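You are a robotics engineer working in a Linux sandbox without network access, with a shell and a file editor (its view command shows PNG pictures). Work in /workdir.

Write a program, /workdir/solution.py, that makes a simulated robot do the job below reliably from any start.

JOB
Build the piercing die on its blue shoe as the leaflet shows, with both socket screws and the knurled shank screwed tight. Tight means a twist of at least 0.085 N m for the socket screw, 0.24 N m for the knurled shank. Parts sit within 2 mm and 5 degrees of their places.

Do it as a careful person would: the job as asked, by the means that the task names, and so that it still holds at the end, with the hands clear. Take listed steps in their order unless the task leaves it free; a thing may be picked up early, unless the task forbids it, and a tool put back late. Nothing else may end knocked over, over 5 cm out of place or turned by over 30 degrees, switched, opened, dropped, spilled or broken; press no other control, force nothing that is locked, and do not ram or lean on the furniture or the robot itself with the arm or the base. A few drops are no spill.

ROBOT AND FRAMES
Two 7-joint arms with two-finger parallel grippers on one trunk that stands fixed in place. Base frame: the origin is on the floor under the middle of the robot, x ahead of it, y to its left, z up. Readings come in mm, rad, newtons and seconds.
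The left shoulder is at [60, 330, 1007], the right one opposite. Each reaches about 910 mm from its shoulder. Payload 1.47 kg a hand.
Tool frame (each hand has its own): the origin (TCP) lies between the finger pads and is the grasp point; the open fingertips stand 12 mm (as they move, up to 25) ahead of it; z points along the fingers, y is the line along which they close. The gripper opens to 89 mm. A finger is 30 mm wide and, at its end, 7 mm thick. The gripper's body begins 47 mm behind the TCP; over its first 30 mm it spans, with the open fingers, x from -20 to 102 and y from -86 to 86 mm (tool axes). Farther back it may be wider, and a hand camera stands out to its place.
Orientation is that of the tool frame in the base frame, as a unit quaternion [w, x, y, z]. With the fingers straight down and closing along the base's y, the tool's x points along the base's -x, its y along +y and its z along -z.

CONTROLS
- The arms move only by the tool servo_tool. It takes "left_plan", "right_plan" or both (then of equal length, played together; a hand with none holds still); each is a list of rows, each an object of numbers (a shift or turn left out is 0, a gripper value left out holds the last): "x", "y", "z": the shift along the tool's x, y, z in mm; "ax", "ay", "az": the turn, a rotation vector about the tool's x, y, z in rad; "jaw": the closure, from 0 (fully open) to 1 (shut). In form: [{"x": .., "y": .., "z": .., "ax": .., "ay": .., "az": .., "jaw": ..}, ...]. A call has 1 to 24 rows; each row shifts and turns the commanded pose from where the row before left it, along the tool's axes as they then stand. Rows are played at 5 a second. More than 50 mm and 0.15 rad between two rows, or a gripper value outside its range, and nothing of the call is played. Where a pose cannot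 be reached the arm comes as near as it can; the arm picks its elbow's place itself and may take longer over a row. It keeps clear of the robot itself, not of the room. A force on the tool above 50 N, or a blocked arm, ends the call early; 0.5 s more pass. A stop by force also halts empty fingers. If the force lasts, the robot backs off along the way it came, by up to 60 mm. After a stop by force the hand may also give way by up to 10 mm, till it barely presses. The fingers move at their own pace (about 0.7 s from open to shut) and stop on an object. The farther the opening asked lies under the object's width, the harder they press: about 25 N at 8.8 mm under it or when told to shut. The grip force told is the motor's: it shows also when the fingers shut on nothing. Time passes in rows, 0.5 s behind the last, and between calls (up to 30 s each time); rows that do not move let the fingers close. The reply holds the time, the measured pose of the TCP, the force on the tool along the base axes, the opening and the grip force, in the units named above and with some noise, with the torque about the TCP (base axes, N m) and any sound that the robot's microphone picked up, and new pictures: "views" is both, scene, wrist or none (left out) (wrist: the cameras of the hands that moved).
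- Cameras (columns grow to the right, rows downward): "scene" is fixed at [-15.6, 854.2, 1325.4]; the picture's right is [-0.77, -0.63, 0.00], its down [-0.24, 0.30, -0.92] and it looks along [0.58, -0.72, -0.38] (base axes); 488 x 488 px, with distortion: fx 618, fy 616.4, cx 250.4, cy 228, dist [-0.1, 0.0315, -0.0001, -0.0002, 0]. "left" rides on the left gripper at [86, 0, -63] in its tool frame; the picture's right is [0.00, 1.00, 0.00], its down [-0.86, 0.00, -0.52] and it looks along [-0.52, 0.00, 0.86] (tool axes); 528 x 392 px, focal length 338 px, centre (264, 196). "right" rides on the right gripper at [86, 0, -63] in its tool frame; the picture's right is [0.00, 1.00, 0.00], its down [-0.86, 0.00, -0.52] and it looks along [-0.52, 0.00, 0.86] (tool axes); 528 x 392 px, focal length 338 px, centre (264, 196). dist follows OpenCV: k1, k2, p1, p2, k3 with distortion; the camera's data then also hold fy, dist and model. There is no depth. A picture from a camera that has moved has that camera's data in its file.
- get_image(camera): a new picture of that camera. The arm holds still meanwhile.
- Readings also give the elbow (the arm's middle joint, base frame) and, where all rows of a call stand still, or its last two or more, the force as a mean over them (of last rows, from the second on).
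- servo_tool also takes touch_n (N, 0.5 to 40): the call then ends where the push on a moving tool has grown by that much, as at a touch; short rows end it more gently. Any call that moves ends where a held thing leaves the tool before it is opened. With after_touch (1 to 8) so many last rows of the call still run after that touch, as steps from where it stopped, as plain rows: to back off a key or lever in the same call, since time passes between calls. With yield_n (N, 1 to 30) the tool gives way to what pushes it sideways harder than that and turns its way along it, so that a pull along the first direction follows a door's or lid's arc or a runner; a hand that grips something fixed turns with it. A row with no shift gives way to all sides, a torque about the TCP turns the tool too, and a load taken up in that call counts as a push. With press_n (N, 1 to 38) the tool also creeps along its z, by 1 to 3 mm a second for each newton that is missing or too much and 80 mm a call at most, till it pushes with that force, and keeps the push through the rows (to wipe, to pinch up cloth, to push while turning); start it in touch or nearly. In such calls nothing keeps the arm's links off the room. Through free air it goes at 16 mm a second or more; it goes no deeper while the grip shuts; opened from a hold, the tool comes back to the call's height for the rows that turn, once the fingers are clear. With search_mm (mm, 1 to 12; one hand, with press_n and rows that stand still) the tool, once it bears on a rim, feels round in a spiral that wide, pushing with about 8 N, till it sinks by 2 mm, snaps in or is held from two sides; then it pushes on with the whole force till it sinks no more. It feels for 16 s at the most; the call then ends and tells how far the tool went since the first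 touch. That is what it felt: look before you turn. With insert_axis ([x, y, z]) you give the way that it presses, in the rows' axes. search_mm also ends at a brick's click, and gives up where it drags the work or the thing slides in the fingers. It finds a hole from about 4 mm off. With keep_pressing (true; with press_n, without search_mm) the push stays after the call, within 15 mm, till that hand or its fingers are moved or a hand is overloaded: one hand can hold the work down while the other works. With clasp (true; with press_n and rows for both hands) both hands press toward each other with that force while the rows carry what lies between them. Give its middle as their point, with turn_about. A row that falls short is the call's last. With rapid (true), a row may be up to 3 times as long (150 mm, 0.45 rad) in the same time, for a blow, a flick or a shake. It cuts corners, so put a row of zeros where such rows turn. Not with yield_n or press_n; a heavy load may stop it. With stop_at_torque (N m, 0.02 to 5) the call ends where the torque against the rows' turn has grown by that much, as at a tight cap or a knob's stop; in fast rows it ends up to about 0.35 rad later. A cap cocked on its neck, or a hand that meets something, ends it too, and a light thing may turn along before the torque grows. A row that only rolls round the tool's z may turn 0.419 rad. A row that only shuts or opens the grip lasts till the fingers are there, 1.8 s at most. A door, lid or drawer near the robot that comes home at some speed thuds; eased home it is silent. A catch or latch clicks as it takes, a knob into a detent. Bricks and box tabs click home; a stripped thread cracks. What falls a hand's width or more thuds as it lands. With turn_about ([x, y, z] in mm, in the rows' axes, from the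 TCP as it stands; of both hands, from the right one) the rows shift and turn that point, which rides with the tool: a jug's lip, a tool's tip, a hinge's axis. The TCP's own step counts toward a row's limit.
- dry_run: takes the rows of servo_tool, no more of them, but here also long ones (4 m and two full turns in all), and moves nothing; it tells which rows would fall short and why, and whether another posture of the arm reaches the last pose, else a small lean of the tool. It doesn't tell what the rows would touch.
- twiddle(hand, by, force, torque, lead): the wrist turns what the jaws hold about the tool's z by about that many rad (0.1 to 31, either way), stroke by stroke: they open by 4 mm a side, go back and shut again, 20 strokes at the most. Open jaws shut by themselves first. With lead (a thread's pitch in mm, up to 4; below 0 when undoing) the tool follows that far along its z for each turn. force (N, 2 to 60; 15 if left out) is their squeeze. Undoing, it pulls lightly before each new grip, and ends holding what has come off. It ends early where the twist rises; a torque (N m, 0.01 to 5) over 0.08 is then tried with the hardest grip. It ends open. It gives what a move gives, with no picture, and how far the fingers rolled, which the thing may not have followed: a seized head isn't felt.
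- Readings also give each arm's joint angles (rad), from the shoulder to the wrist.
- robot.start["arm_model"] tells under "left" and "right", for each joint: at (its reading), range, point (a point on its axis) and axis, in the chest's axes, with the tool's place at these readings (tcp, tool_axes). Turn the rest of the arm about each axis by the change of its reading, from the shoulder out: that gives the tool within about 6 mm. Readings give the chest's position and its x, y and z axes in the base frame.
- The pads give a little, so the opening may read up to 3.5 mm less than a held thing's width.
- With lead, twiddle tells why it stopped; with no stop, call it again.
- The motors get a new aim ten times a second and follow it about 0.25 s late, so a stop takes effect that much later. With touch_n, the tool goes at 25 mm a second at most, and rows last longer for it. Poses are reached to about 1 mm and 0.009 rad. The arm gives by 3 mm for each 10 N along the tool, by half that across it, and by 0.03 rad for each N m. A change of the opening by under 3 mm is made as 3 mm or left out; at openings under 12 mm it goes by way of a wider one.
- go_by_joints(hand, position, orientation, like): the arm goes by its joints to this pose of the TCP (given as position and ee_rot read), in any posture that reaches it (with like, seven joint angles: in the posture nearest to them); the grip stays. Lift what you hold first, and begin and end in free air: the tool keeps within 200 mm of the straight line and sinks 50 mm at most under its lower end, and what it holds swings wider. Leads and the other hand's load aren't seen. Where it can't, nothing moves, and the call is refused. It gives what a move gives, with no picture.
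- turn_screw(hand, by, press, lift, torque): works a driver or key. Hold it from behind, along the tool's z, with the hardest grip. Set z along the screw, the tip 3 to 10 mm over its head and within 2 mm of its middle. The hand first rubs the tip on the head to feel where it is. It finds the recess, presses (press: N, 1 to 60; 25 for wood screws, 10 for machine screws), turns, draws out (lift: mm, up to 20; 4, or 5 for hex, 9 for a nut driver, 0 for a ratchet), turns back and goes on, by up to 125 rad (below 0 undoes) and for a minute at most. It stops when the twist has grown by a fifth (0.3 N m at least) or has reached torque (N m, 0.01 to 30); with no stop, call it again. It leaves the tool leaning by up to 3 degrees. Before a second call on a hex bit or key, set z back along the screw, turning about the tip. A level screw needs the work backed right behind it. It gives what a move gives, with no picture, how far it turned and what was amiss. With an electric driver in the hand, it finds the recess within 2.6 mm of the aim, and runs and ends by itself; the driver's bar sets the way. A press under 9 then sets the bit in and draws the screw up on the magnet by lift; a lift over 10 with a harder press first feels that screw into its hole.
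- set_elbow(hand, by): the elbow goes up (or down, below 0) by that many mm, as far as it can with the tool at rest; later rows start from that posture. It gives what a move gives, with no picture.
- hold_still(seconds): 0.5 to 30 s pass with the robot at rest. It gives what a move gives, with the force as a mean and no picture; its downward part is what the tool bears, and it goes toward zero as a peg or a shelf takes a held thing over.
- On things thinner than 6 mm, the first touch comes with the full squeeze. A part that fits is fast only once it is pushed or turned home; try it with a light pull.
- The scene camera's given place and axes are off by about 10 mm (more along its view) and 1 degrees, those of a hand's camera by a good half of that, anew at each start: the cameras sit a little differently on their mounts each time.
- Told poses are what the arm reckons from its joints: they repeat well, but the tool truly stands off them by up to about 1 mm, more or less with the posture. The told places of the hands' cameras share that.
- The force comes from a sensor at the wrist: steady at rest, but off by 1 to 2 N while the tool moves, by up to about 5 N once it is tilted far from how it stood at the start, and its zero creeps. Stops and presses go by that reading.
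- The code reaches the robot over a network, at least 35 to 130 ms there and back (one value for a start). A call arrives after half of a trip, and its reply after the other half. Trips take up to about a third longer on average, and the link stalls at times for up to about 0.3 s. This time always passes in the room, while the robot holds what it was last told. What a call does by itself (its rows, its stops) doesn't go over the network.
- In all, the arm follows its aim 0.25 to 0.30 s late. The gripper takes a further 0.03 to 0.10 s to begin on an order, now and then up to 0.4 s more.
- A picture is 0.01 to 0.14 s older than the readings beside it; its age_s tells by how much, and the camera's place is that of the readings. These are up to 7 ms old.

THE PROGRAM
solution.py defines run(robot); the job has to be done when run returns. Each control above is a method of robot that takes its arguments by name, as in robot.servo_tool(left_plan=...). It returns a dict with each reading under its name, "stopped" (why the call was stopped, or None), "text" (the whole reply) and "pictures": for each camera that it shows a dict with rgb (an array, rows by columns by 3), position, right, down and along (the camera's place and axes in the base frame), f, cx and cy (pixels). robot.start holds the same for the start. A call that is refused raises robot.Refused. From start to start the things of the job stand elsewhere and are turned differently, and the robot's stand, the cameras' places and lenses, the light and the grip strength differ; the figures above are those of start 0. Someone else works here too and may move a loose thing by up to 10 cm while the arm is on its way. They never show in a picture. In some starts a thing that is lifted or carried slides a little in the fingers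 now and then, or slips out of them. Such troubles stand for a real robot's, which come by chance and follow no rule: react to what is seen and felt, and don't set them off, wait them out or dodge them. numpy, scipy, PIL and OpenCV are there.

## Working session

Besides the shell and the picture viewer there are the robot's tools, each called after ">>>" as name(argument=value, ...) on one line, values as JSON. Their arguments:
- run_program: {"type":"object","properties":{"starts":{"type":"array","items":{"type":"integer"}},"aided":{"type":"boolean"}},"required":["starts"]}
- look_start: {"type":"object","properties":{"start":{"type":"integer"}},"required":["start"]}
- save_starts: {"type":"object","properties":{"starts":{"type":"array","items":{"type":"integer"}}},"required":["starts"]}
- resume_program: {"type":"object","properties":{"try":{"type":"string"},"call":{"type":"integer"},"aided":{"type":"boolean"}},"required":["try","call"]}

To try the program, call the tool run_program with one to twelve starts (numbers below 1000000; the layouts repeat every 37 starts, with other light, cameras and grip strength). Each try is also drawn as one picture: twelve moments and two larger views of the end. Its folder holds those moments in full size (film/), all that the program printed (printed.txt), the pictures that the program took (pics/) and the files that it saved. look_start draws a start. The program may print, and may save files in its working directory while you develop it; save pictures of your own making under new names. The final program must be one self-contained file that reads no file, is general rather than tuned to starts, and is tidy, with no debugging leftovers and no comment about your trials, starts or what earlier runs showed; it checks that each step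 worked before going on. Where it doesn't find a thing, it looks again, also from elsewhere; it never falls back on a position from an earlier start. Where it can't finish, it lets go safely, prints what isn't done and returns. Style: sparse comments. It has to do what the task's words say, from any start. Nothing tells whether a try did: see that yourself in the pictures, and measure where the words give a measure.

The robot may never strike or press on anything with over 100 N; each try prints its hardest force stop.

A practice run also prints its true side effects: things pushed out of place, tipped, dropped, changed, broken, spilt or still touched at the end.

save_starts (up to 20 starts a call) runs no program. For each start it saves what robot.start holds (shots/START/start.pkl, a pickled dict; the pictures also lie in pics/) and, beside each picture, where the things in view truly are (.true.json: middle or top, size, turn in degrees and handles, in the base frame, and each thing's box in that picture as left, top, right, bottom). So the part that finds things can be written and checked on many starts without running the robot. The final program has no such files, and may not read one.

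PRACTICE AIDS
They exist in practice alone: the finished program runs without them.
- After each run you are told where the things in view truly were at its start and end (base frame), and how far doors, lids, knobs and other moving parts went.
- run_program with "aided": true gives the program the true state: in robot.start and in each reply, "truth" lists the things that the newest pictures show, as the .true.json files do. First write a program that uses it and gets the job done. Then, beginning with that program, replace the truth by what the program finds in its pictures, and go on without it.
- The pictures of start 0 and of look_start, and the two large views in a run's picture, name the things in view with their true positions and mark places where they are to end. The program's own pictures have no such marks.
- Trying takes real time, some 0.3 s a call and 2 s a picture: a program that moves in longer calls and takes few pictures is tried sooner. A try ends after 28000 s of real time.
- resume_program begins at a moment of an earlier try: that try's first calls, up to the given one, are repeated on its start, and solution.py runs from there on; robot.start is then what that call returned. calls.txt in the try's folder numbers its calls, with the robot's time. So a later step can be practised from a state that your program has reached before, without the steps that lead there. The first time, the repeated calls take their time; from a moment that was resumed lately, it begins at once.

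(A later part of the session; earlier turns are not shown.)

```bash
cd /workdir/dev; cat src/20_vision.py
```

```text
# ---------------------------------------------------------------- vision

MOUNT_P = np.array([86.2, 0.0, -63.3])
MOUNT_R = rot(rotvec(np.array([[0, 1, 0], [-0.8558, 0, -0.5173], [-0.5173, 0, 0.8558]]).T))


class View:
    """A hand camera's picture. `mount` is the camera's offset and turn on its mount, shared with the arm."""

    def __init__(self, picture, tcp, width, mount):
        self.rgb = np.asarray(picture["rgb"], np.uint8)
        self.focal = picture["f"]
        self.centre = np.array([picture["cx"], picture["cy"]]) - 0.5
        axes = np.stack([picture["right"], picture["down"], picture["along"]], 1)
        self.tool_R = rot(rotvec(axes)) @ MOUNT_R.T
        self.tcp, self.width, self.mount = np.array(tcp, float), width, mount
        self.image = cv2.GaussianBlur(16 * np.sqrt(self.rgb.astype(np.float32) + 6), (0, 0), 0.6)

    def camera(self):
        return (self.tcp + self.tool_R @ (MOUNT_P + self.mount[:3]),
                self.tool_R @ MOUNT_R @ rot(self.mount[3:]))

    def project(self, points):
        eye, axes = self.camera()
        d = (points - eye) @ axes
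        return d[..., :2] / np.maximum(d[..., 2:], 1.0) * self.focal + self.centre

    def ground(self, pixels, z):
        eye, axes = self.camera()
        pixels = np.asarray(pixels, float)
        d = np.concatenate([(pixels - self.centre) / self.focal, np.ones(pixels.shape[:-1] + (1,))], -1) @ axes.T
        return eye + d * ((z - eye[2]) / np.minimum(d[..., 2:], -0.05))

    def paint(self, mask, points):
        hull = cv2.convexHull(np.round(np.clip(self.project(points), -3000, 3000)).astype(np.int32))
        cv2.fillConvexPoly(mask, hull, 1)

    def blocked(self, grow=3, parts=()):
        """Pixels on the fingers, on the given parts or at the picture's border."""
        mask = np.zeros(self.rgb.shape[:2], np.uint8)
        centres, halves = hand_boxes(self.width)
        for centre, half in zip(centres[:6], halves[:6]):
            self.paint(mask, (centre + CORNERS * half) @ self.tool_R.T + self.tcp)
        for part in parts:
            self.paint(mask, part.cloud())
        mask[[0, -1]] = mask[:, [0, -1]] = 1
        return cv2.dilate(mask, np.ones((2 * grow + 1, 2 * grow + 1), np.uint8)) > 0

    def lookup(self, array, points):
        pixels = np.round(self.project(points)).astype(int)
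        return array[np.clip(pixels[..., 1], 0, array.shape[0] - 1), np.clip(pixels[..., 0], 0, array.shape[1] - 1)]

    def sees(self, points, part=None, others=(), grow=3):
        """Which points are hidden neither by the fingers, nor by their own part, nor by the others."""
        seen = ~self.lookup(self.blocked(grow), points)
        eye = self.camera()[0]
        rays = points[:, None] + unit(eye - points)[:, None] * np.arange(1.5, 110, 2.0)[:, None]
        low, high = rays.min((0, 1)), rays.max((0, 1))
        if part is not None:
            seen &= ~part.contains(rays, -1.3).any(1)
        for other in others:
            cloud = other.cloud()
            if (cloud.max(0) > low).all() and (cloud.min(0) < high).all():
                seen &= ~other.contains(rays, -0.3 if other.shape.slabs else 1.0).any(1)
        return seen

    def edge_offsets(self, pixels, normals, reach):
        """Offset along each normal to the strongest edge within reach, and that edge's strength."""
        t = np.arange(-reach - 1, reach + 1.01, 0.5)
        grid = pixels[:, None] + normals[:, None] * t[:, None]
        along = (normals[:, ::-1] * [1, -1])[:, None]
        profile = sum(cv2.remap(self.image, (grid + k * along).astype(np.float32), None, cv2.INTER_LINEAR,
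                                borderMode=cv2.BORDER_REPLICATE) for k in (-0.7, 0, 0.7)) / 3
        slope = np.linalg.norm(profile[:, 2:] - profile[:, :-2], axis=2)
        t = t[2:-2]
        peak = (slope[:, 1:-1] >= slope[:, :-2]) & (slope[:, 1:-1] >= slope[:, 2:])
        k = np.argmax(slope[:, 1:-1] * peak * np.exp(-0.5 * (t / reach) ** 2), 1)
        i = np.arange(len(pixels))
        a, b, c = slope[i, k], slope[i, k + 1], slope[i, k + 2]
        return t[k] + np.clip(0.25 * (a - c) / np.minimum(a - 2 * b + c, -1e-6), -0.5, 0.5), b * peak[i, k]


def align(edges_at, views, sigma, reaches):
    """Finds the parameters at which the edges, one array for each view, lie on the pictures' edges.

    Returns them with the share of the edge points that found a match.
    """
    sigma = np.array(sigma, float)
    free = np.flatnonzero(sigma)
    x = np.zeros(len(sigma))

    def pixels_at(x):
        return np.vstack([view.project(edges[:, :3]) for view, edges in zip(views, edges_at(x))])

    for reach in reaches:
        normals, targets, weights = [], [], []
        for view, edges in zip(views, edges_at(x)):
            pixels = view.project(edges[:, :3])
            normal = unit(view.project(edges[:, :3] + 0.1 * edges[:, 3:]) - pixels)[:, ::-1] * [1, -1]
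            offset, strength = view.edge_offsets(pixels, normal, reach)
            normals.append(normal)
            targets.append(pixels + normal * offset[:, None])
            weights.append(np.clip((strength - 2.5) / 6, 0, 1))
        normals, targets, weights = np.vstack(normals), np.vstack(targets), np.concatenate(weights)

        def miss(x):
            return ((pixels_at(x) - targets) * normals).sum(1)

        r = miss(x)
        J = np.stack([(miss(x + np.eye(len(x))[i] * sigma * 1e-3) - r) / 1e-3 for i in free], 1)
        step = np.zeros(len(free))
        for scale in (0.7, 0.45, 0.3, 0.3):
            w = weights / (1 + ((r + J @ step) / (scale * reach)) ** 2) ** 2
            step = -np.linalg.solve(J.T @ (J * w[:, None]) + np.eye(len(free)), J.T @ (w * r) + x[free] / sigma[free])
        x[free] += step * sigma[free]
    return x, float(np.mean(weights * (abs(miss(x)) < 0.9)))


def visible_edges(part, view, others=(), grow=3):
    edges = part.shape.edges(part.R.T @ (view.camera()[0] - part.p))
    return edges[view.sees(edges[:, :3] @ part.R.T + part.p, part, others, grow)]


def placed(edges, p, R):
    return np.hstack([edges[:, :3] @ R.T + p, edges[:, 3:] @ R.T])


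def fit(part, views, sigma, reaches=(4, 2.5, 1.5, 1.5), others=(), axes=np.eye(3), riders=(), pivot=None):
    """A copy of the part, shifted along and turned about the axes (as far as sigma allows) to suit the views.

    Riders move with the part and add their edges; others only hide it.
    """
    group = [part, *riders]
    pivot = part.middle if pivot is None else pivot
    seen = []
    for view in views:
        edges = np.vstack([placed(visible_edges(one, view, [o for o in [*group, *others] if o is not one]),
                                  one.p - pivot, one.R) for one in group])
        if len(edges) >= 10:
            seen.append((view, edges))
    if not seen:
        return part.moved()

    def edges_at(x):
        return [placed(edges, pivot + axes @ x[:3], rot(axes @ x[3:])) for _, edges in seen]

    x, score = align(edges_at, [view for view, _ in seen], sigma, reaches)
    turn = rot(axes @ x[3:])
    result = part.moved(pivot + axes @ x[:3] + turn @ (part.p - pivot), turn @ part.R)
    result.score = score * min(1.0, sum(len(edges) for _, edges in seen) / 30)
    return result


def finger_edges(width):
    half = width / 2
    edges = []
    for s in (-1, 1):
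        edges += [segment([15, s * (half + 7.7), -6.3], [15, s * (half + 7.7), 8.7], 1),
                  segment([15, s * (half + 3), 10.7], [15, s * (half + 6), 10.7], 0.5),
                  segment([11, s * half, 11.15], [-10, s * half, 11.15], 1.4),
                  segment([-14.3, s * half, 7.15], [-14.3, s * half, -3.85], 1.1)]
    return np.vstack(edges)


def calibrate(shoe, views, mount):
    """Fits the camera's mount and the shoe's pose together, from several views with open fingers."""
    outline = rectangle(230, 100, 21.5, 10, 5)
    for rough, reaches in ((True, (25, 16, 10, 6, 4)), (False, (3, 2, 2)), (None, (6, 4, 3, 2, 2))):
        start = mount.copy()
        if rough:
            seen = [outline[view.sees(outline[:, :3] @ shoe.R.T + shoe.p, grow=22)] for view in views]
        else:
            seen = [visible_edges(shoe, view, grow=5) for view in views]
        seen = [(view, edges) for view, edges in zip(views, seen) if len(edges) > 10]
        fingers = [(view, placed(finger_edges(view.width), view.tcp, view.tool_R)) for view in views if rough is None]

        def edges_at(x):
            mount[:] = start + x[4:]
            p, R = shoe.p + x[:3], rot([0, 0, x[3]]) @ shoe.R
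            return [placed(edges, p, R) for _, edges in seen] + [edges for _, edges in fingers]

        x, score = align(edges_at, [view for view, _ in seen + fingers],
                         [20, 20, 20, 0.1, 6, 6, 6, 0.02, 0.02, 0.02], reaches)
        mount[:] = start + x[4:]
        shoe = shoe.moved(shoe.p + x[:3], rot([0, 0, x[3]]) @ shoe.R)
    shoe.score = score
    return shoe


def edge_map(views, z, low, size, cell):
    """Edge directions (doubled angles, as complex numbers) in the plane at height z."""
    x, y = np.meshgrid(low[0] + np.arange(size[0] * cell) + 0.5 - cell / 2,
                       low[1] + np.arange(size[1] * cell) + 0.5 - cell / 2, indexing="ij")
    points = np.stack([x, y, np.full(x.shape, z)], -1)
    total, count = np.zeros(x.shape + (2,), np.float32), np.zeros(x.shape, np.float32)
    for view in views:
        pixels = view.project(points).astype(np.float32)
        flat = cv2.GaussianBlur(cv2.remap(view.image, pixels, None, cv2.INTER_LINEAR), (0, 0), 0.6)
        gx, gy = np.gradient(flat, axis=(0, 1))
        tensor = np.stack([(gx * gx - gy * gy).sum(2), 2 * (gx * gy).sum(2)], -1)
        valid = cv2.remap((~view.blocked(6)).astype(np.uint8), pixels, None, cv2.INTER_NEAREST)
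        total += tensor * (valid / (np.linalg.norm(tensor, axis=2) + 30))[..., None]
        count += valid
    field = cv2.resize(total / np.maximum(count, 1)[..., None], (size[1], size[0]), interpolation=cv2.INTER_AREA)
    return field[..., 0] + 1j * field[..., 1]


def scan(kind, views, z, count=4):
    """The most likely poses of a part that stands upright with its underside at height z."""
    shape = SHAPES[kind]
    cell = 2 if shape.slabs else 1
    corners = np.vstack([view.ground([[0, 0], [528, 0], [0, 392], [528, 392]], z) for view in views])[:, :2]
    low = np.maximum(corners.min(0), [380, -750]) - shape.radius
    high = np.minimum(corners.max(0), [1020, 750]) + shape.radius
    size = [cv2.getOptimalDFTSize(int(s / cell) + 1) for s in high - low]
    spectrum = np.fft.fft2(edge_map(views, z + shape.height, low, size, cell))
    best, best_yaw = np.full(size, -1.0), np.zeros(size)
    edges = shape.top_edges()
    for yaw in np.arange(-180, 0, 2.0 if shape.radius > 90 else 3.0) if shape.slabs else [0.0]:
        turned = placed(edges, 0, spin(yaw))
        template = np.zeros(size, complex)
        index = np.round(turned[:, :2] / cell).astype(int)
        np.add.at(template, (index[:, 0], index[:, 1]), -(turned[:, 3] + 1j * turned[:, 4]) ** 2 / len(edges))
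        score = np.fft.ifft2(spectrum * np.conj(np.fft.fft2(template))).real
        best_yaw[score > best] = yaw
        best = np.maximum(best, score)
    found = []
    for _ in range(count):
        i, j = np.unravel_index(best.argmax(), size)
        part = Part(kind, [low[0] + i * cell, low[1] + j * cell, z], spin(best_yaw[i, j]))
        part.score = best[i, j]
        found.append(part)
        cv2.circle(best, (int(j), int(i)), int(min(shape.radius * 1.5, 40) / cell), -1, -1)
    return found


def strange_edges(view, known):
    """Edge directions in a picture (doubled angles, as complex numbers) that the known parts don't explain."""
    gy, gx = np.gradient(cv2.GaussianBlur(view.image, (0, 0), 0.7), axis=(0, 1))
    field = np.stack([(gx * gx - gy * gy).sum(2), 2 * (gx * gy).sum(2)], -1)
    field /= np.linalg.norm(field, axis=2, keepdims=True) + 12
    mask = view.blocked(4, [part for part in known if part.shape.tubes]).astype(np.uint8)
    for part in known:
        if part.shape.slabs:
            edges = placed(visible_edges(part, view, [o for o in known if o is not part]), part.p, part.R)
            ends = [view.project(edges[:, :3] + reach * edges[:, 3:]) for reach in (-2.5, 2.5)]
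            cv2.polylines(mask, np.round(np.stack(ends, 1)).astype(np.int32), False, 1, 5)
    return field * (1 - mask)[..., None]


def outline_match(shape, view, field, bottoms, axes):
    """How well the outlines of a round part, for many poses at once, lie on a picture's edges."""
    ends = np.stack([bottoms, bottoms + shape.height * axes])
    a, b = view.project(ends) @ np.array([1, 1j])
    rays = ends - view.camera()[0]
    scale_a, scale_b = (view.focal / np.maximum(rays @ view.camera()[1][:, 2], 20))[..., None]
    squash = abs((unit(rays[0] + rays[1]) * axes).sum(1))[:, None] + 1e-3
    a, b = a[:, None], b[:, None]
    along = (b - a + 1e-6) / abs(b - a + 1e-6)

    def match(pixels, tangents):
        found = field[np.clip(np.round(pixels.imag).astype(int), 0, field.shape[0] - 1),
                      np.clip(np.round(pixels.real).astype(int), 0, field.shape[1] - 1)]
        return -(found * np.conj(tangents * tangents)).real.mean(1)

    t = np.linspace(0.07, 0.93, 7)
    radii = np.array([next(r for r, _, z1 in shape.tubes if z1 >= k * shape.height) for k in t])
    out = 1j * along * radii * (scale_a + (scale_b - scale_a) * t)
    sides = [match(a + (b - a) * t + s * out, along) for s in (-1, 1)]
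    angle = np.array([-0.9, 0.0, 0.9])
    rim = along * (squash * np.cos(angle) + 1j * np.sin(angle))
    tangent = along * (1j * np.cos(angle) - squash * np.sin(angle))
    caps = sum(match(end + s * rim * tube[0] * scale, tangent / abs(tangent))
               for end, s, tube, scale in ((a, -1, shape.tubes[0], scale_a), (b, 1, shape.tubes[-1], scale_b))) / 2
    share = np.clip(abs(b - a)[:, 0] / (abs(b - a)[:, 0] + 3 * shape.radius * scale_a[:, 0]), 0, 0.72)
    return share * (0.3 * (sides[0] + sides[1]) + 0.4 * np.minimum(*sides)) + (1 - share) * caps


def hunt(kind, views, known, relief, low, high, count=8):
    """The most likely poses of a round part that stands, lies or leans anywhere between two corners."""
    shape, random = SHAPES[kind], np.random.default_rng(0)
    n = int(np.clip(np.prod(np.subtract(high, low)), 40000, 300000) * 1.5)
    rise = random.choice([0.0, 0.0, 0.0, 0.5, 0.5, 1.0], n)
    rise = np.where(rise == 0.5, random.uniform(0, 1, n), rise) * np.pi / 2
    turn = random.uniform(0, 2 * np.pi, n)
    axes = np.stack([np.cos(turn) * np.cos(rise), np.sin(turn) * np.cos(rise), np.sin(rise)], 1)
    feet = np.hstack([random.uniform(low, high, (n, 2)), np.zeros((n, 1))])
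    middles = feet + axes * shape.height / 2
    feet[:, 2] = relief.height(np.where(rise[:, None] == 0, middles, feet)) + shape.tubes[-1][0] * np.cos(rise)
    middles = feet + axes * shape.height / 2
    axes *= np.where(rise < 1.2, random.choice([-1, 1], n), 1)[:, None]
    edges = [strange_edges(view, known) for view in views]
    radii = [shape.tubes[i][0] for i in (0, (len(shape.tubes) - 1) // 2, -1)]
    for blur, keep, copies, spread in ((3.0, 2500, 12, 2.5), (2.2, 1200, 14, 1.6), (1.5, 600, 16, 1.0),
                                       (1.0, 400, 16, 0.6), (1.0, 400, 1, 0.0)):
        bottoms = middles - axes * shape.height / 2
        scores = np.sort([outline_match(shape, view, cv2.GaussianBlur(field, (0, 0), blur) @ np.array([1, 1j]),
                                        bottoms, axes) for view, field in zip(views, edges)], 0)[-3:].mean(0)
        scores[middles[:, 2] < relief.height(middles) - 12 * abs(axes[:, 2]) ** 4 + 1] = -1
        spine = middles + axes * shape.height * np.array([-0.5, 0, 0.5])[:, None, None]
        underside = spine[..., 2] - np.outer(radii, np.hypot(axes[:, 0], axes[:, 1]))
        sunk, afloat = relief.floor - underside.min(0), (underside - relief.height(spine)).min(0)
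        scores -= 0.02 * np.maximum(np.maximum(sunk, afloat) - 4, 0)
        order = np.argsort(-scores)[:20 * keep]
        # Only the best few in each cell go on, so that no single spot crowds out the rest.
        cell = np.round(middles[order, :2] / 12) @ [1000, 1]
        by_cell = np.argsort(cell, kind="stable")
        rank = np.arange(len(order)) - np.searchsorted(cell[by_cell], cell[by_cell])
        order = order[np.sort(by_cell[rank < 25])][:keep]
        middles, axes, scores = (np.repeat(array[order], copies, 0) for array in (middles, axes, scores))
        noise = spread * (np.arange(len(axes)) % copies > 0)[:, None]
        middles = middles + noise * (random.normal(size=axes.shape) + axes * random.normal(size=(len(axes), 1)) * 1.5)
        axes = unit(axes + noise * random.normal(size=axes.shape) * 2 / shape.height)
    found = []
    for middle, axis, score in zip(middles, axes, scores):
        if len(found) < count and all(distance(middle, f.middle) > 9 or axis @ f.axis < 0.8 for f in found):
            found.append(Part(kind, middle - axis * shape.height / 2, aligned(axis, [0.1, 0, -1])))
            found[-1].score = score
    return found


def colour(part, views, others=()):
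    """Median colour (logarithms) of a part's upper side."""
    shape = part.shape
    if shape.slabs:
        length, width, _, top, _ = shape.slabs[0]
        local = rectangle(length - 10, width - 10, top, 0)[:, :3]
    else:
        local = np.vstack([circle(0, 0, shape.height * k, 0.8 * shape.tubes[-1][0])[:, :3]
                           for k in ((1,) if part.lean < 30 else (0.25, 0.5, 0.75))])
    points = local @ part.R.T + part.p
    samples = np.vstack([view.lookup(view.rgb, points)[view.sees(points, None, others)] for view in views])
    return np.log(np.median(samples, 0) + 4.0) if len(samples) > 4 else None


def bench_colour(views):
    return np.log(np.median(np.vstack([view.rgb[~view.blocked(5)][::7] for view in views]), 0) + 4.0)


# Tints relative to the bench's mat: red minus green, blue minus green, and the range of brightness.
TINTS = {
    "shoe": (0.0, 0.36, -0.8, 0.8),
    "rack": (0.43, -0.26, -0.6, 0.9),
    "rest": (0.43, -0.26, -0.6, 0.9),
    "stripper": (0.34, -0.5, -0.6, 1.1),
    "die block": (0.21, 0.15, -0.35, 1.3),
    "punch plate": (0.21, 0.15, -0.2, 1.3),
    "backing plate": (0.18, 0.22, -1.8, -0.15),
    "bush": (0.14, 0.16, -2.2, -0.1),
    "spring": (-0.42, -0.27, -1.4, 0.6),
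}


def tint_suits(part, views, mat):
    if part.kind not in TINTS:
        return True
    found = colour(part, views)
    if found is None:
        return False
    red, green, blue = found - mat
    want_red, want_blue, dark, bright = TINTS[part.kind]
    return math.hypot(red - green - want_red, blue - green - want_blue) < 0.27 and dark < green < bright
```

```bash
cd /workdir/dev; cat src/30_arm.py src/40_bench.py
```

```text
# ---------------------------------------------------------------- arms

OPEN = 88.8


def floats(values):
    return [float(v) for v in values]


def heading_of(R):
    return bearing(np.cross(UP, R[:, 1]))


def hand_hang(R, width):
    """How far the hand hangs below the TCP; the fingertips' corners are rounded."""
    centres, halves = hand_boxes(width)
    lows = centres @ R[2] - halves @ abs(R[2])
    lows[:2] += 2.5 * (abs(R[2, 0]) + abs(R[2, 2]) - math.hypot(R[2, 0], R[2, 2]))
    return -lows.min()


class Chain:
    """An arm's joints. Foretells how the servo, which moves them as little as it can, will follow a path."""

    def __init__(self, start, side):
        model, chest = start["arm_model"][side], np.array(start["chest position"])
        self.zero, self.limits = np.array(model["at"]), np.array(model["range"])
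        self.points, self.axes = chest + model["point"], unit(np.array(model["axis"]))
        self.tcp, self.R = chest + model["tcp"], rot(rotvec(np.transpose(model["tool_axes"])))

    def step(self, joints, p, R, wish=np.zeros(7)):
        """Joints that lie nearer to the pose and follow the wish where they are free to, and the miss so far."""
        turn, shift, points, axes = np.eye(3), np.zeros(3), [], []
        for point, axis, own in zip(self.points, self.axes, rot(self.axes * (joints - self.zero)[:, None])):
            points.append(turn @ point + shift)
            axes.append(turn @ axis)
            turn = turn @ own
            shift = points[-1] - turn @ point
        tcp = turn @ self.tcp + shift
        jacobian = np.hstack([np.cross(axes, tcp - points) / 300, axes]).T
        miss = np.append((p - tcp) / 300, rotvec(R @ self.R.T @ turn.T))
        change = wish + jacobian.T @ np.linalg.solve(jacobian @ jacobian.T + 1e-4 * np.eye(6), miss - jacobian @ wish)
        return joints + change / max(1.0, 3 * abs(change).max()), np.linalg.norm(miss)

    def allows(self, joints, miss):
        return miss < 0.008 and (joints > self.limits[:, 0] + 0.1).all() and (joints < self.limits[:, 1] - 0.1).all()

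    def track(self, joints, poses):
        """The joints at the end of a path, or None if it cannot be followed."""
        for (p0, R0), (p1, R1) in zip(poses, poses[1:]):
            turn = rotvec(R0.T @ R1)
            for t in np.linspace(0, 1, int(np.linalg.norm(p1 - p0) / 20 + np.linalg.norm(turn) / 0.1) + 2)[1:]:
                for _ in range(4):
                    joints, miss = self.step(joints, p0 + (p1 - p0) * t, R0 @ rot(turn * t))
                    if miss < 0.004:
                        break
                if not self.allows(joints, miss):
                    return None
        return joints


class Arm:
    """Moves one arm by absolute poses. `p` and `R` follow the commanded pose, `held` is in the tool frame."""

    def __init__(self, robot, side):
        self.robot, self.side = robot, side
        self.sign = 1 if side == "left" else -1
        self.chain = Chain(robot.start, side)
        self.shoulder = self.chain.points[0]
        self.mount = np.zeros(6)
        self.reply = robot.start
        self.p, self.R = self.pose()
        self.readings = 1
        self.held = None
        self.held_width = 0.0
        self.dropped = None
        self.parked = False

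    def read(self, name):
        return np.array(self.reply[f"{self.side}_{name}"], float)

    def pose(self):
        w, x, y, z = self.read("ee_rot")
        return self.read("position"), Rotation.from_quat([x, y, z, w]).as_matrix()

    @property
    def width(self):
        return float(self.read("width"))

    def load(self, pose=None):
        """The held part in the base frame."""
        p, R = pose or self.pose()
        return self.held.moved(p + R @ self.held.p, R @ self.held.R)

    def hold(self, part):
        p, R = self.pose()
        self.held = part.moved(R.T @ (part.p - p), R.T @ part.R)
        self.held_width = self.width

    def stopped_by(self, words):
        return words in str(self.reply["stopped"])

    def check_grip(self):
        if self.held and (self.stopped_by("left the tool") or self.width < 0.6 * self.held_width):
            self.dropped, self.held = self.load(), None
            raise Trouble(f"the {self.dropped.kind} slipped out of the fingers")

    def radial(self, p):
        return bearing(np.subtract(p, self.shoulder))

    def roll(self, p, R):
        """How far the camera is turned away from the far side, in degrees."""
        return wrap(heading_of(R) - self.radial(p))

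    def natural(self, p, R):
        """The joints at a pose with the elbow up and the wrist least twisted, or None if there are none."""
        joints = np.radians([-self.sign * self.radial(p), 25, 0, 105, 0, 45, self.sign * self.roll(p, R)])
        for k in range(36):
            joints, miss = self.chain.step(joints, p, R, joints * [0, 0, -0.3, 0, -0.3, 0, 0] * (k < 30))
        return joints if self.chain.allows(joints, miss) else None

    def can_follow(self, items, posture=None):
        """Whether the arm will get along a path, and end near the posture if one is given."""
        poses = [(self.p, self.R)] + [item for item in items if isinstance(item, tuple)]
        joints = self.chain.track(self.read("joint angles"), poses)
        return joints is not None and (posture is None or abs(joints - posture)[[2, 4]].max() < 0.9)

    def within_reach(self, p, R, spare):
        """The point, drawn toward the shoulder as far as it takes."""
        p = np.array(p, float)
        for _ in range(80):
            if self.spare_reach(p, R) < spare:
                p[:2] += 5 * unit(self.shoulder - p)[:2]
        return p

    def wrist(self, p, R):
        """The tool's axis level with the wrist, and the wrist's place when the arm is stretched."""
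        centre = p - 246.8 * R[:, 2]
        toward = self.shoulder - centre
        return centre, centre + 76 * unit(toward - (toward @ R[:, 2]) * R[:, 2])

    def spare_reach(self, p, R):
        return 648.8 - np.linalg.norm(self.shoulder - self.wrist(p, R)[1])

    def clearance(self, p, R, width, points):
        """Distance from the hand and the forearm to the nearest of the points that rise above the fingertips;
        below zero where they overlap."""
        centres, halves = hand_boxes(width)
        points = points[points[:, 2] > p[2] - hand_hang(R, width) - 0.3]
        local = (points - p) @ R
        local = local[(abs(local[:, 0] - 25) < 115) & (abs(local[:, 1]) < 115) & (local[:, 2] < 50)]
        gap = 25.0
        if len(local):
            out = abs(local[:, None] - centres) - halves
            gap = (np.sqrt((np.maximum(out, 0) ** 2).sum(2)) + np.minimum(out.max(2), 0)).min()
        centre, wrist = self.wrist(p, R)
        tall = points[points[:, 2] > wrist[2] - 80]
        for a, b in ((centre, wrist), (wrist, self.shoulder)) if len(tall) else ():
            t = np.clip((tall - a) @ (b - a) / ((b - a) @ (b - a)), 0, 1)
            gap = min(gap, np.linalg.norm(tall - a - t[:, None] * (b - a), axis=1).min() - 52)
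        return min(gap, 25.0)

    def hull(self, p, R, width):
        """Points on the hand, its wrist and its load."""
        centres, halves = hand_boxes(width)
        local = (centres[:, None] + np.vstack([CORNERS, CORNERS * [1, 0, 1]]) * halves[:, None]).reshape(-1, 3)
        points = [local @ R.T + p, circle(*(self.wrist(p, R)[1] - 50 * UP), 40, 30)[:, :3]]
        return np.vstack(points + ([self.load((p, R)).cloud()] if self.held else []))

    def sweep(self, p, R):
        """Poses from the present one to the goal, turning the way that does not wind up the wrist."""
        first, last = (self.radial(q) for q in (self.p, p))
        start, end = first + self.roll(self.p, self.R), last + self.roll(p, R)
        lean = spin(-start) @ self.R
        turn = rotvec(lean.T @ spin(-end) @ R)
        n = math.ceil(max(np.linalg.norm(p - self.p) / (32 if self.held else 45),
                          (math.radians(abs(end - start)) + np.linalg.norm(turn)) / 0.135, 1))
        return [(self.p + (p - self.p) * t, spin(start + (end - start) * t) @ lean @ rot(turn * t))
                for t in np.linspace(0, 1, n + 1)]

    def rows_to(self, p, R, step, turn_step):
        turn = rotvec(self.R.T @ R)
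        n = max(1, math.ceil(max(np.linalg.norm(p - self.p) / step, np.linalg.norm(turn) / turn_step)))
        rows = [dict(zip(("x", "y", "z", "ax", "ay", "az"),
                         floats([*((self.R @ rot(turn * i / n)).T @ (p - self.p) / n), *(turn / n)])))
                for i in range(n)]
        self.p, self.R = np.array(p, float), R
        return rows

    def follow(self, *items, step=46.0, settle=1, look=False, free=True, **options):
        """Plays poses (p, R), openings (a number) and plain rows. Returns whether it got to the end."""
        rows = []
        for item in items:
            if isinstance(item, tuple):
                rows += self.rows_to(np.array(item[0], float), item[1], step, 0.4 if "rapid" in options else 0.14)
            else:
                rows.append(item if isinstance(item, dict) else {"jaw": float(np.clip(1 - item / OPEN, 0, 1))})
        rows += [{}] * settle
        self.parked = False
        for first in range(0, len(rows), 24):
            views = {"views": "wrist"} if look and first + 24 >= len(rows) else {}
            self.reply = self.robot.servo_tool(**{self.side + "_plan": rows[first:first + 24]}, **views, **options)
            short = self.reply["stopped"] or "out of reach" in self.reply["text"]
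            if short or "press_n" in options:
                self.resync()
            self.check_grip()
            if short:
                return False
        if free and settle:
            self.readings = min(self.readings + 1, 6)
            p, R = self.pose()
            self.p = self.p + (p - self.p) / self.readings
            self.R = self.R @ rot(rotvec(self.R.T @ R) / self.readings)
        return True

    def resync(self):
        self.p, self.R = self.pose()
        self.readings = 0

    def go(self, *items, **options):
        if not self.follow(*items, **options):
            raise Trouble(f"the {self.side} arm was stopped on its way")

    def rise(self, by, *items, **options):
        self.go((self.p + UP * by, self.R), *items, **options)

    def press(self, force, *items, **options):
        """Plays the items while the tool pushes straight down."""
        return self.follow(*items, press_n=float(np.clip(force, 1, 38)), insert_axis=floats(-self.R[2]), settle=0,
                           **options)

    def approach(self, p, R, point, *first, tolerance=0.45):
        """Goes to a pose and corrects until a point that rides with the tool (given in its frame) is there.

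        Returns whether nothing was in the way.
        """
        if not self.follow(*first, (p, R), step=20, touch_n=12):
            return False
        for _ in range(3):
            now_p, now_R = self.pose()
            error = (p + R @ point - now_p - now_R @ point) * [1, 1, 0]
            if np.linalg.norm(error) < tolerance:
                break
            self.go((self.p + 0.8 * error, self.R), free=False)
        return True

    def let_go(self, opening):
        self.held = None
        self.go(opening, {}, free=False)

    def view(self):
        picture = (self.reply.get("pictures") or {}).get(self.side)
        if picture is None:
            picture = self.robot.get_image(camera=self.side)["pictures"][self.side]
        return View(picture, self.read("position"), self.width, self.mount)

    def swing(self, p, R, posture):
        """Goes to a pose by the joints. Returns whether that could be done."""
        x, y, z, w = Rotation.from_matrix(R).as_quat()
        try:
            self.reply = self.robot.go_by_joints(hand=self.side, position=floats(p), orientation=floats([w, x, y, z]),
                                                 like=floats(posture))
        except self.robot.Refused as refusal:
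            log("refused", refusal)
            return False
        self.parked = False
        self.resync()
        self.check_grip()
        return True


# ---------------------------------------------------------------- the bench

# What stands in the two racks: kind, place on the rack, height of the underside over the bench.
RACKS = {
    "left": [("pillar", -40, 30, 6), ("pillar", 40, 30, 6), ("dowel", -45, -30, 6), ("dowel", 0, -30, 6),
             ("shank", 45, -30, 7.5)],
    "right": [("punch", -45, -30, 6), ("punch", 0, -30, 6), ("screw", 45, -30, 6), ("screw", 45, 30, 6),
              ("tube", -30, 30, 22), ("key", -30, 30, 6)],
}
REST_HEIGHT = 13.0
ON_BENCH = [("die block", 0, 1), ("stripper", 0, 1), ("punch plate", REST_HEIGHT, 1),
            ("backing plate", REST_HEIGHT, 1), ("spring", 0, 2), ("bush", 0, 2)]
REVERSIBLE = ("dowel", "pillar", "spring", "bush")
FLAT = [3, 3, 0, 0, 0, 0.05]
UPRIGHT = [3, 3, 0, 0, 0, 0]
NEUTRAL = [0.0, 0.3, 0.0, 1.9, 0.0, 0.8, 0.0]


class Bench:
    """Knows where things are, and moves the arms among them."""

    def __init__(self, robot):
        self.robot = robot
        self.left, self.right = self.arms = Arm(robot, "left"), Arm(robot, "right")
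        self.z = 740.0
        self.shoe = None
        self.racks = {}
        self.homes, self.astray = [], []
        self.loose, self.built = [], []
        self.aim = None
        self.vain = []
        self.mat = None
        self.headroom = 12.0
        self.steps_done = 0

    def things(self, *except_for):
        everything = [self.shoe, *self.built, *self.racks.values(), *self.loose]
        return [part for part in everything if part and not any(part is e for e in except_for)]

    def cloud(self, *except_for):
        return np.vstack([part.cloud() for part in self.things(*except_for)])

    def nearer_arm(self, p):
        return min(self.arms, key=lambda arm: (bool(arm.held), distance(p, arm.shoulder)))

    def way(self, arm, p, R, width=None):
        """Poses that lead up, across and down to the goal, just high enough to clear everything."""
        relief = Relief(self.things(), self.z + (52 if self.racks else 120), 19)
        poses, needs = arm.sweep(np.array(p, float), R), []
        for pose in poses:
            hull = np.vstack([arm.hull(*pose, opening) for opening in {arm.width, width or arm.width}])
            needs.append(pose[0][2] + (relief.height(hull) - hull[:, 2]).max() + self.headroom)
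        needs = maximum_filter1d(needs, 3)
        heights = np.minimum(np.maximum.accumulate(needs), np.maximum.accumulate(needs[::-1])[::-1])
        across = [(arm.within_reach([q[0], q[1], max(q[2], height)], turn, 2), turn)
                  for (q, turn), height in zip(poses, heights)]
        top = across[-1][0] - p
        down = [(p + unit(top) * left, R) for left in (72, 48, 24, 0) if left < np.linalg.norm(top) - 0.01]
        return ([across[0], {}] * bool(arm.p[2] < heights[0] - 1) + [width] * (width is not None) + across[1:]
                + [{}] * bool(down) + down)

    def aloft(self, arm, p, R, spare):
        """A point near p from which the arm can swing freely."""
        tallest = max([part.cloud()[:, 2].max() for part in self.things()] + [self.z + 120])
        hang = p[2] - arm.hull(p, R, arm.width)[:, 2].min()
        return arm.within_reach([p[0], p[1], max(p[2], tallest + 60 + hang)], R, spare)

    def untwist(self, arm, p, R):
        """Swings the arm, high over the bench, to a posture from which it gets to the pose at ease."""
        ways = [self.way(arm, self.aloft(arm, arm.p, arm.R, spare), arm.R) for spare in (20, 70, 120, 170)]
        arm.follow(*next((way for way in ways if arm.can_follow(way)), ways[-1]), step=33)
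        via, posture = self.aloft(arm, p, R, 20), arm.natural(p, R)
        if posture is not None:
            posture = arm.chain.track(posture, [(p, R), (via, R)])
        log("untwist", arm.side, arm.read("joint angles"), "->", posture)
        if not arm.swing(via, R, NEUTRAL if posture is None else posture):
            arm.swing([520, 300 * arm.sign, 1020], pointing(0, 20), NEUTRAL)

    def move(self, arm, p, R, width=None, look=False):
        """Takes the hand to a pose over whatever is in between."""
        p = np.array(p, float)
        for attempt in range(3):
            way = self.way(arm, p, R, width)
            if attempt or not arm.can_follow(way, arm.natural(p, R)):
                self.untwist(arm, p, R)
                way = self.way(arm, p, R, width)
            if arm.follow(*way, step=33 if arm.held else 46, look=look):
                return
            if arm.reply["stopped"]:
                self.headroom = min(self.headroom + 15, 42)
        raise Trouble(f"the {arm.side} arm cannot get there")

    def travel(self, arm, p, R, width=None, look=False):
        self.park(self.right if arm is self.left else self.left)
        self.move(arm, p, R, width, look)

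    def park(self, arm):
        if not arm.parked:
            self.move(arm, [540, 410 * arm.sign, 980], pointing(0, 15))
            arm.parked = True

    def glance(self, arm, x, y, height=280, heading=0, tilt=28):
        R = pointing(heading, tilt)
        self.travel(arm, arm.within_reach([x, y, self.z + height], R, 6), R, None if arm.held else OPEN, look=True)
        return arm.view()

    def overview(self, wide=False):
        """Pictures of the whole working area from both hands."""
        places = [(600, 250, 280, 28), (760, 180, 230, 36), (590, 50, 260, 28)]
        if wide:
            places = [(580, 400, 240, 28), (740, 400, 220, 36), (760, 200, 210, 36), (730, 30, 210, 36),
                      (560, 40, 220, 25), (560, 220, 220, 25)]
        return [self.glance(arm, x, y * arm.sign - 45, height, 0, tilt)
                for arm in self.arms for x, y, height, tilt in places]

    def look_round(self, point):
        """Three pictures of a place from different sides."""
        arm = self.nearer_arm(point)
        heading, views = arm.radial(point), []
        least = np.clip((distance(point[:2], arm.shoulder[:2]) - 400) / 8, 12, 33)
        for aside, tilt in ((70, least), (0, least + 12), (-70, least)):
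            spot = point + spin(heading) @ [15 - 2.7 * tilt + 15 * bool(aside), aside, 0]
            views.append(self.glance(arm, *spot[:2], 160, heading, tilt))
        return views

    def find(self, kind, views, z, count=1, known=()):
        """Up to `count` upright parts of that kind, other than the known ones."""
        found = []
        for guess in scan(kind, views, z, 3 * count + 6):
            if guess.score < 0.25 or any(k.contains(guess.middle, 2) or k.contains(guess.top, 2) for k in known):
                continue
            part = fit(guess, views, FLAT if guess.shape.slabs else UPRIGHT, others=known)
            if part.score > 0.45 and tint_suits(part, views, self.mat):
                found.append((guess.score + part.score, part))
        chosen = []
        for _, part in sorted(found, key=lambda pair: -pair[0]):
            if len(chosen) < count and not any(c.contains(part.middle, 5) for c in chosen):
                chosen.append(part)
        return chosen

    def calibrate(self, arm, guess):
        views = []
        x, y = guess.p[:2]
        for dx, dy, height, heading, tilt in ((-30, 30, 175, -25, 30), (-30, 40, 165, -65, 30),
                                              (-50, 10, 160, 10, 18), (-25, 15, 165, -10, 40)):
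            views.append(self.glance(arm, x + dx, y + dy * arm.sign, height, heading * arm.sign, tilt))
        start = max((scan("shoe", views[:1], self.z + dz, 1)[0] for dz in (-12, 0, 12)),
                    key=lambda part: part.score - (np.linalg.norm(part.p[:2] - guess.p[:2]) > 30))
        shoe = calibrate(start, views, arm.mount)
        log("calibrate", arm.side, shoe.p, round(shoe.score, 2), arm.mount)
        if shoe.score < 0.6:
            raise Trouble(f"the {arm.side} camera could not be calibrated on the shoe")
        return shoe

    def take_stock(self, views):
        """Adds what the views show and is not yet known. Returns whether everything is known."""
        for rack in self.find("rack", views, self.z, 2 - len(self.racks), self.things()):
            side = "left" if rack.p[1] > self.shoe.p[1] else "right"
            self.racks[side] = rack
            self.loose += [Part(kind, rack.at(u, v, z), rack.R) for kind, u, v, z in RACKS[side]]
        complete = len(self.racks) == 2
        for kind, z, count in ON_BENCH:
            count -= sum(part.kind == kind for part in self.loose)
            found = self.find(kind, views, self.z + z, count, self.things()) if count else []
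            self.loose += found
            complete &= len(found) == count
            if z and found:
                self.homes.append(Part("rest", found[0].p - UP * z, found[0].R @ spin(90)))
                self.loose.append(self.homes[-1].moved())
        return complete

    def survey(self):
        for arm in self.arms:
            arm.parked = arm.swing([540, 330 * arm.sign, 1020], pointing(0, 20), NEUTRAL)
        views = self.overview()
        self.mat = bench_colour(views)
        guesses = [part for view in (views[2], views[5]) for dz in (-15, 0, 15)
                   for part in scan("shoe", [view], self.z + dz, 2) if tint_suits(part, [view], self.mat)]
        if not guesses:
            raise Trouble("the shoe was not found")
        guess = max(guesses, key=lambda part: part.score)
        a, b = self.calibrate(self.right, guess), self.calibrate(self.left, guess)
        self.shoe = Part("shoe", (a.p + b.p) / 2, spin(a.yaw + wrap(b.yaw - a.yaw, 180) / 2))
        self.z = self.shoe.p[2]
        if not self.take_stock(views):
            self.take_stock(self.overview(wide=True))

    def riders(self, base):
        """What moves with the shoe or a rack."""
        if base is self.shoe:
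            return list({*self.built, self.aim} - {None})
        return [part for part in self.loose if part.lean < 10 and base.contains(part.p, 2)]

    def shift(self, base, seen):
        origin, turn = base.p, spin(wrap(seen.yaw - base.yaw, 180))
        for part in [*self.riders(base), base]:
            part.p, part.R = origin + level(seen.p - origin) + turn @ (part.p - origin), turn @ part.R

    def track(self, base, views):
        """Follows the shoe or a rack to where the views show it, if it has been moved."""
        others = self.things(base, *self.riders(base))
        stayed = fit(base, views, FLAT, others=others)
        found = [fit(guess, views, FLAT, others=others) for guess in scan(base.kind, views, self.z, 3)
                 if guess.score > 0.2 and distance(guess.p, base.p) < 130 and abs(wrap(guess.yaw - base.yaw, 180)) < 50]
        seen = max([stayed, *found], key=lambda part: part.score + 0.08 * (part is stayed))
        log("track", base.kind, seen.p - base.p, round(wrap(seen.yaw - base.yaw, 180), 1), round(seen.score, 2), round(stayed.score, 2))
        if seen.score > 0.45 and tint_suits(seen, views, self.mat):
            self.shift(base, seen)

    def sockets(self, kind):
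        """The empty holes into which a part of that kind can drop."""
        places = [Part(kind, rack.at(u, v, z), rack.R) for side, rack in self.racks.items()
                  for other, u, v, z in RACKS[side] if other == kind]
        places += [self.aim] if self.aim and self.aim.kind == kind else []
        return [place for place in places if all(distance(place.p, part.p) > 5 for part in self.loose)]

    def spot(self, kind, views, near, reach):
        """The part of that kind, in any pose, that best suits the views within reach of a point."""
        known, flat = self.things(), bool(SHAPES[kind].slabs)
        for socket in self.sockets(kind):
            part = fit(socket, views, [1, 1, 1, 0, 0, 0], (3, 2, 1.5), known)
            log("  socket", part.p - socket.p, round(part.score, 2))
            if part.score > 0.55 and distance(part.p, socket.p) < 3 + 3 * (kind in ("screw", "shank")):
                return part.moved([*part.p[:2], socket.p[2]])
        if flat:
            heights = [0] if kind == "rest" else [0, 9, 22, 37] + [52, 72, 104] * (distance(near, self.shoe.p) < 220)
            guesses = [guess for z in heights for guess in scan(kind, views, self.z + z, 3 if z else 5)]
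        else:
            low, high = np.maximum(near[:2] - reach, [470, -660]), np.minimum(near[:2] + reach, [915, 600])
            guesses = hunt(kind, views, known, Relief(known, self.z), low, high)
            for guess in guesses[:4] * (kind not in REVERSIBLE):
                guesses.append(guess.moved(guess.at(0, 0, sum(guess.shape.body[1:])), guess.R * [1, -1, -1]))
                guesses[-1].score = guess.score
        found = [pair for guess in guesses if distance(guess.middle[:2], near[:2]) <= 1.5 * reach
                 for pair in self.refine(guess, views)]
        if found and max(part.score for _, part in found) < (0.62 if flat else 0.5):
            # It may lean on something.
            turns = [(0.35, 0, 0), (0.65, 0, 0), (0, 0.25, 0)] if flat else [(0, 0.25, 0), (0, 0.5, 0)]
            for (rank, part), turn, sign in product(sorted(found, key=lambda pair: -pair[0])[:4], turns, (-1, 1)):
                R = part.settled(self.z).R @ rot(np.multiply(sign, turn))
                guess = part.moved(part.middle - R[:, 2] * part.shape.height / 2, R)
                guess.p[2] += max(0, self.z - guess.cloud()[:, 2].min())
                guess.score = rank - part.score
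                found += self.refine(guess, views)
        found = [(rank, part) for rank, part in found if part.score > 0.37 and tint_suits(part, views, self.mat)]
        for rank, part in sorted(found, key=lambda pair: -pair[0])[:4]: log("  guess", kind, part.middle, part.axis, round(rank, 2), round(part.score, 2))
        for view in views: log("spot", kind, view, *[part for _, part in sorted(found, key=lambda pair: -pair[0])[:1]], *known)
        return max(found, key=lambda pair: pair[0], default=(0, None))[1]

    def refine(self, guess, views):
        """Poses near a guess, each with its rank: how well it suits the views, and whether a part can rest so."""
        known, flat, part = self.things(), bool(guess.shape.slabs), guess
        for reaches in ((6, 4, 3), (2.5, 1.5, 1.5))[part.shape.radius < 15:]:
            part = fit(part, views, [3, 3, 3, 0.1, 0.1, 0.1 * flat], reaches, known, part.R)
        cloud = part.cloud()
        if any(other.contains(part.middle, -2) or other.contains(cloud, -1.5).mean() > 0.15
               or distance(other.middle, part.middle) < 4 for other in known):
            return []
        if part.kind in REVERSIBLE and part.axis[2] < 0:
            part.p, part.R = part.top, part.R * [1, -1, -1]
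        settled = part.settled(self.z)
        borne = cloud[:, 2].min() > self.z - 4 and any(other.contains(cloud, 5).any() for other in known)
        poses = [(guess.score + part.score - (0.06 if borne else 0.14), part)]
        if distance(settled.middle, part.middle) < 15:
            settled = fit(settled, views, FLAT if flat or part.lying else UPRIGHT, others=known)
            poses.append((guess.score + settled.score, settled))
        return poses

    def search(self, kind, near):
        """Finds a part that is not where it was: first near that place, then all over the bench."""
        views = self.look_round(near)
        for rack in self.racks.values():
            if distance(rack.p[:2], near[:2]) < 130:
                self.track(rack, views)
        part = self.spot(kind, views, near, 130)
        if part is None:
            part = self.spot(kind, self.overview(wide=True), self.shoe.p, 700)
        if part and distance(part.middle[:2], near[:2]) > 60:
            part = self.spot(kind, self.look_round(part.middle), part.middle, 50)
        if part is None:
            raise Trouble(f"the {kind} was not found")
        log("found", kind, part.middle, part.axis, round(part.yaw, 1), truth(kind))
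        self.loose.insert(0, part)
        return part

    def forget(self, part):
        self.loose = [other for other in self.loose if other is not part]

    def find_anew(self, part, near=None):
        self.forget(part)
        return self.search(part.kind, part.middle if near is None else near)

    def locate(self, kind):
        """A loose part of that kind."""
        for arm in self.arms:
            if arm.dropped:
                part, arm.dropped = arm.dropped, None
                self.search(part.kind, part.middle)
        return next((part for part in self.loose if part.kind == kind), None) or self.search(kind, self.shoe.top)
```

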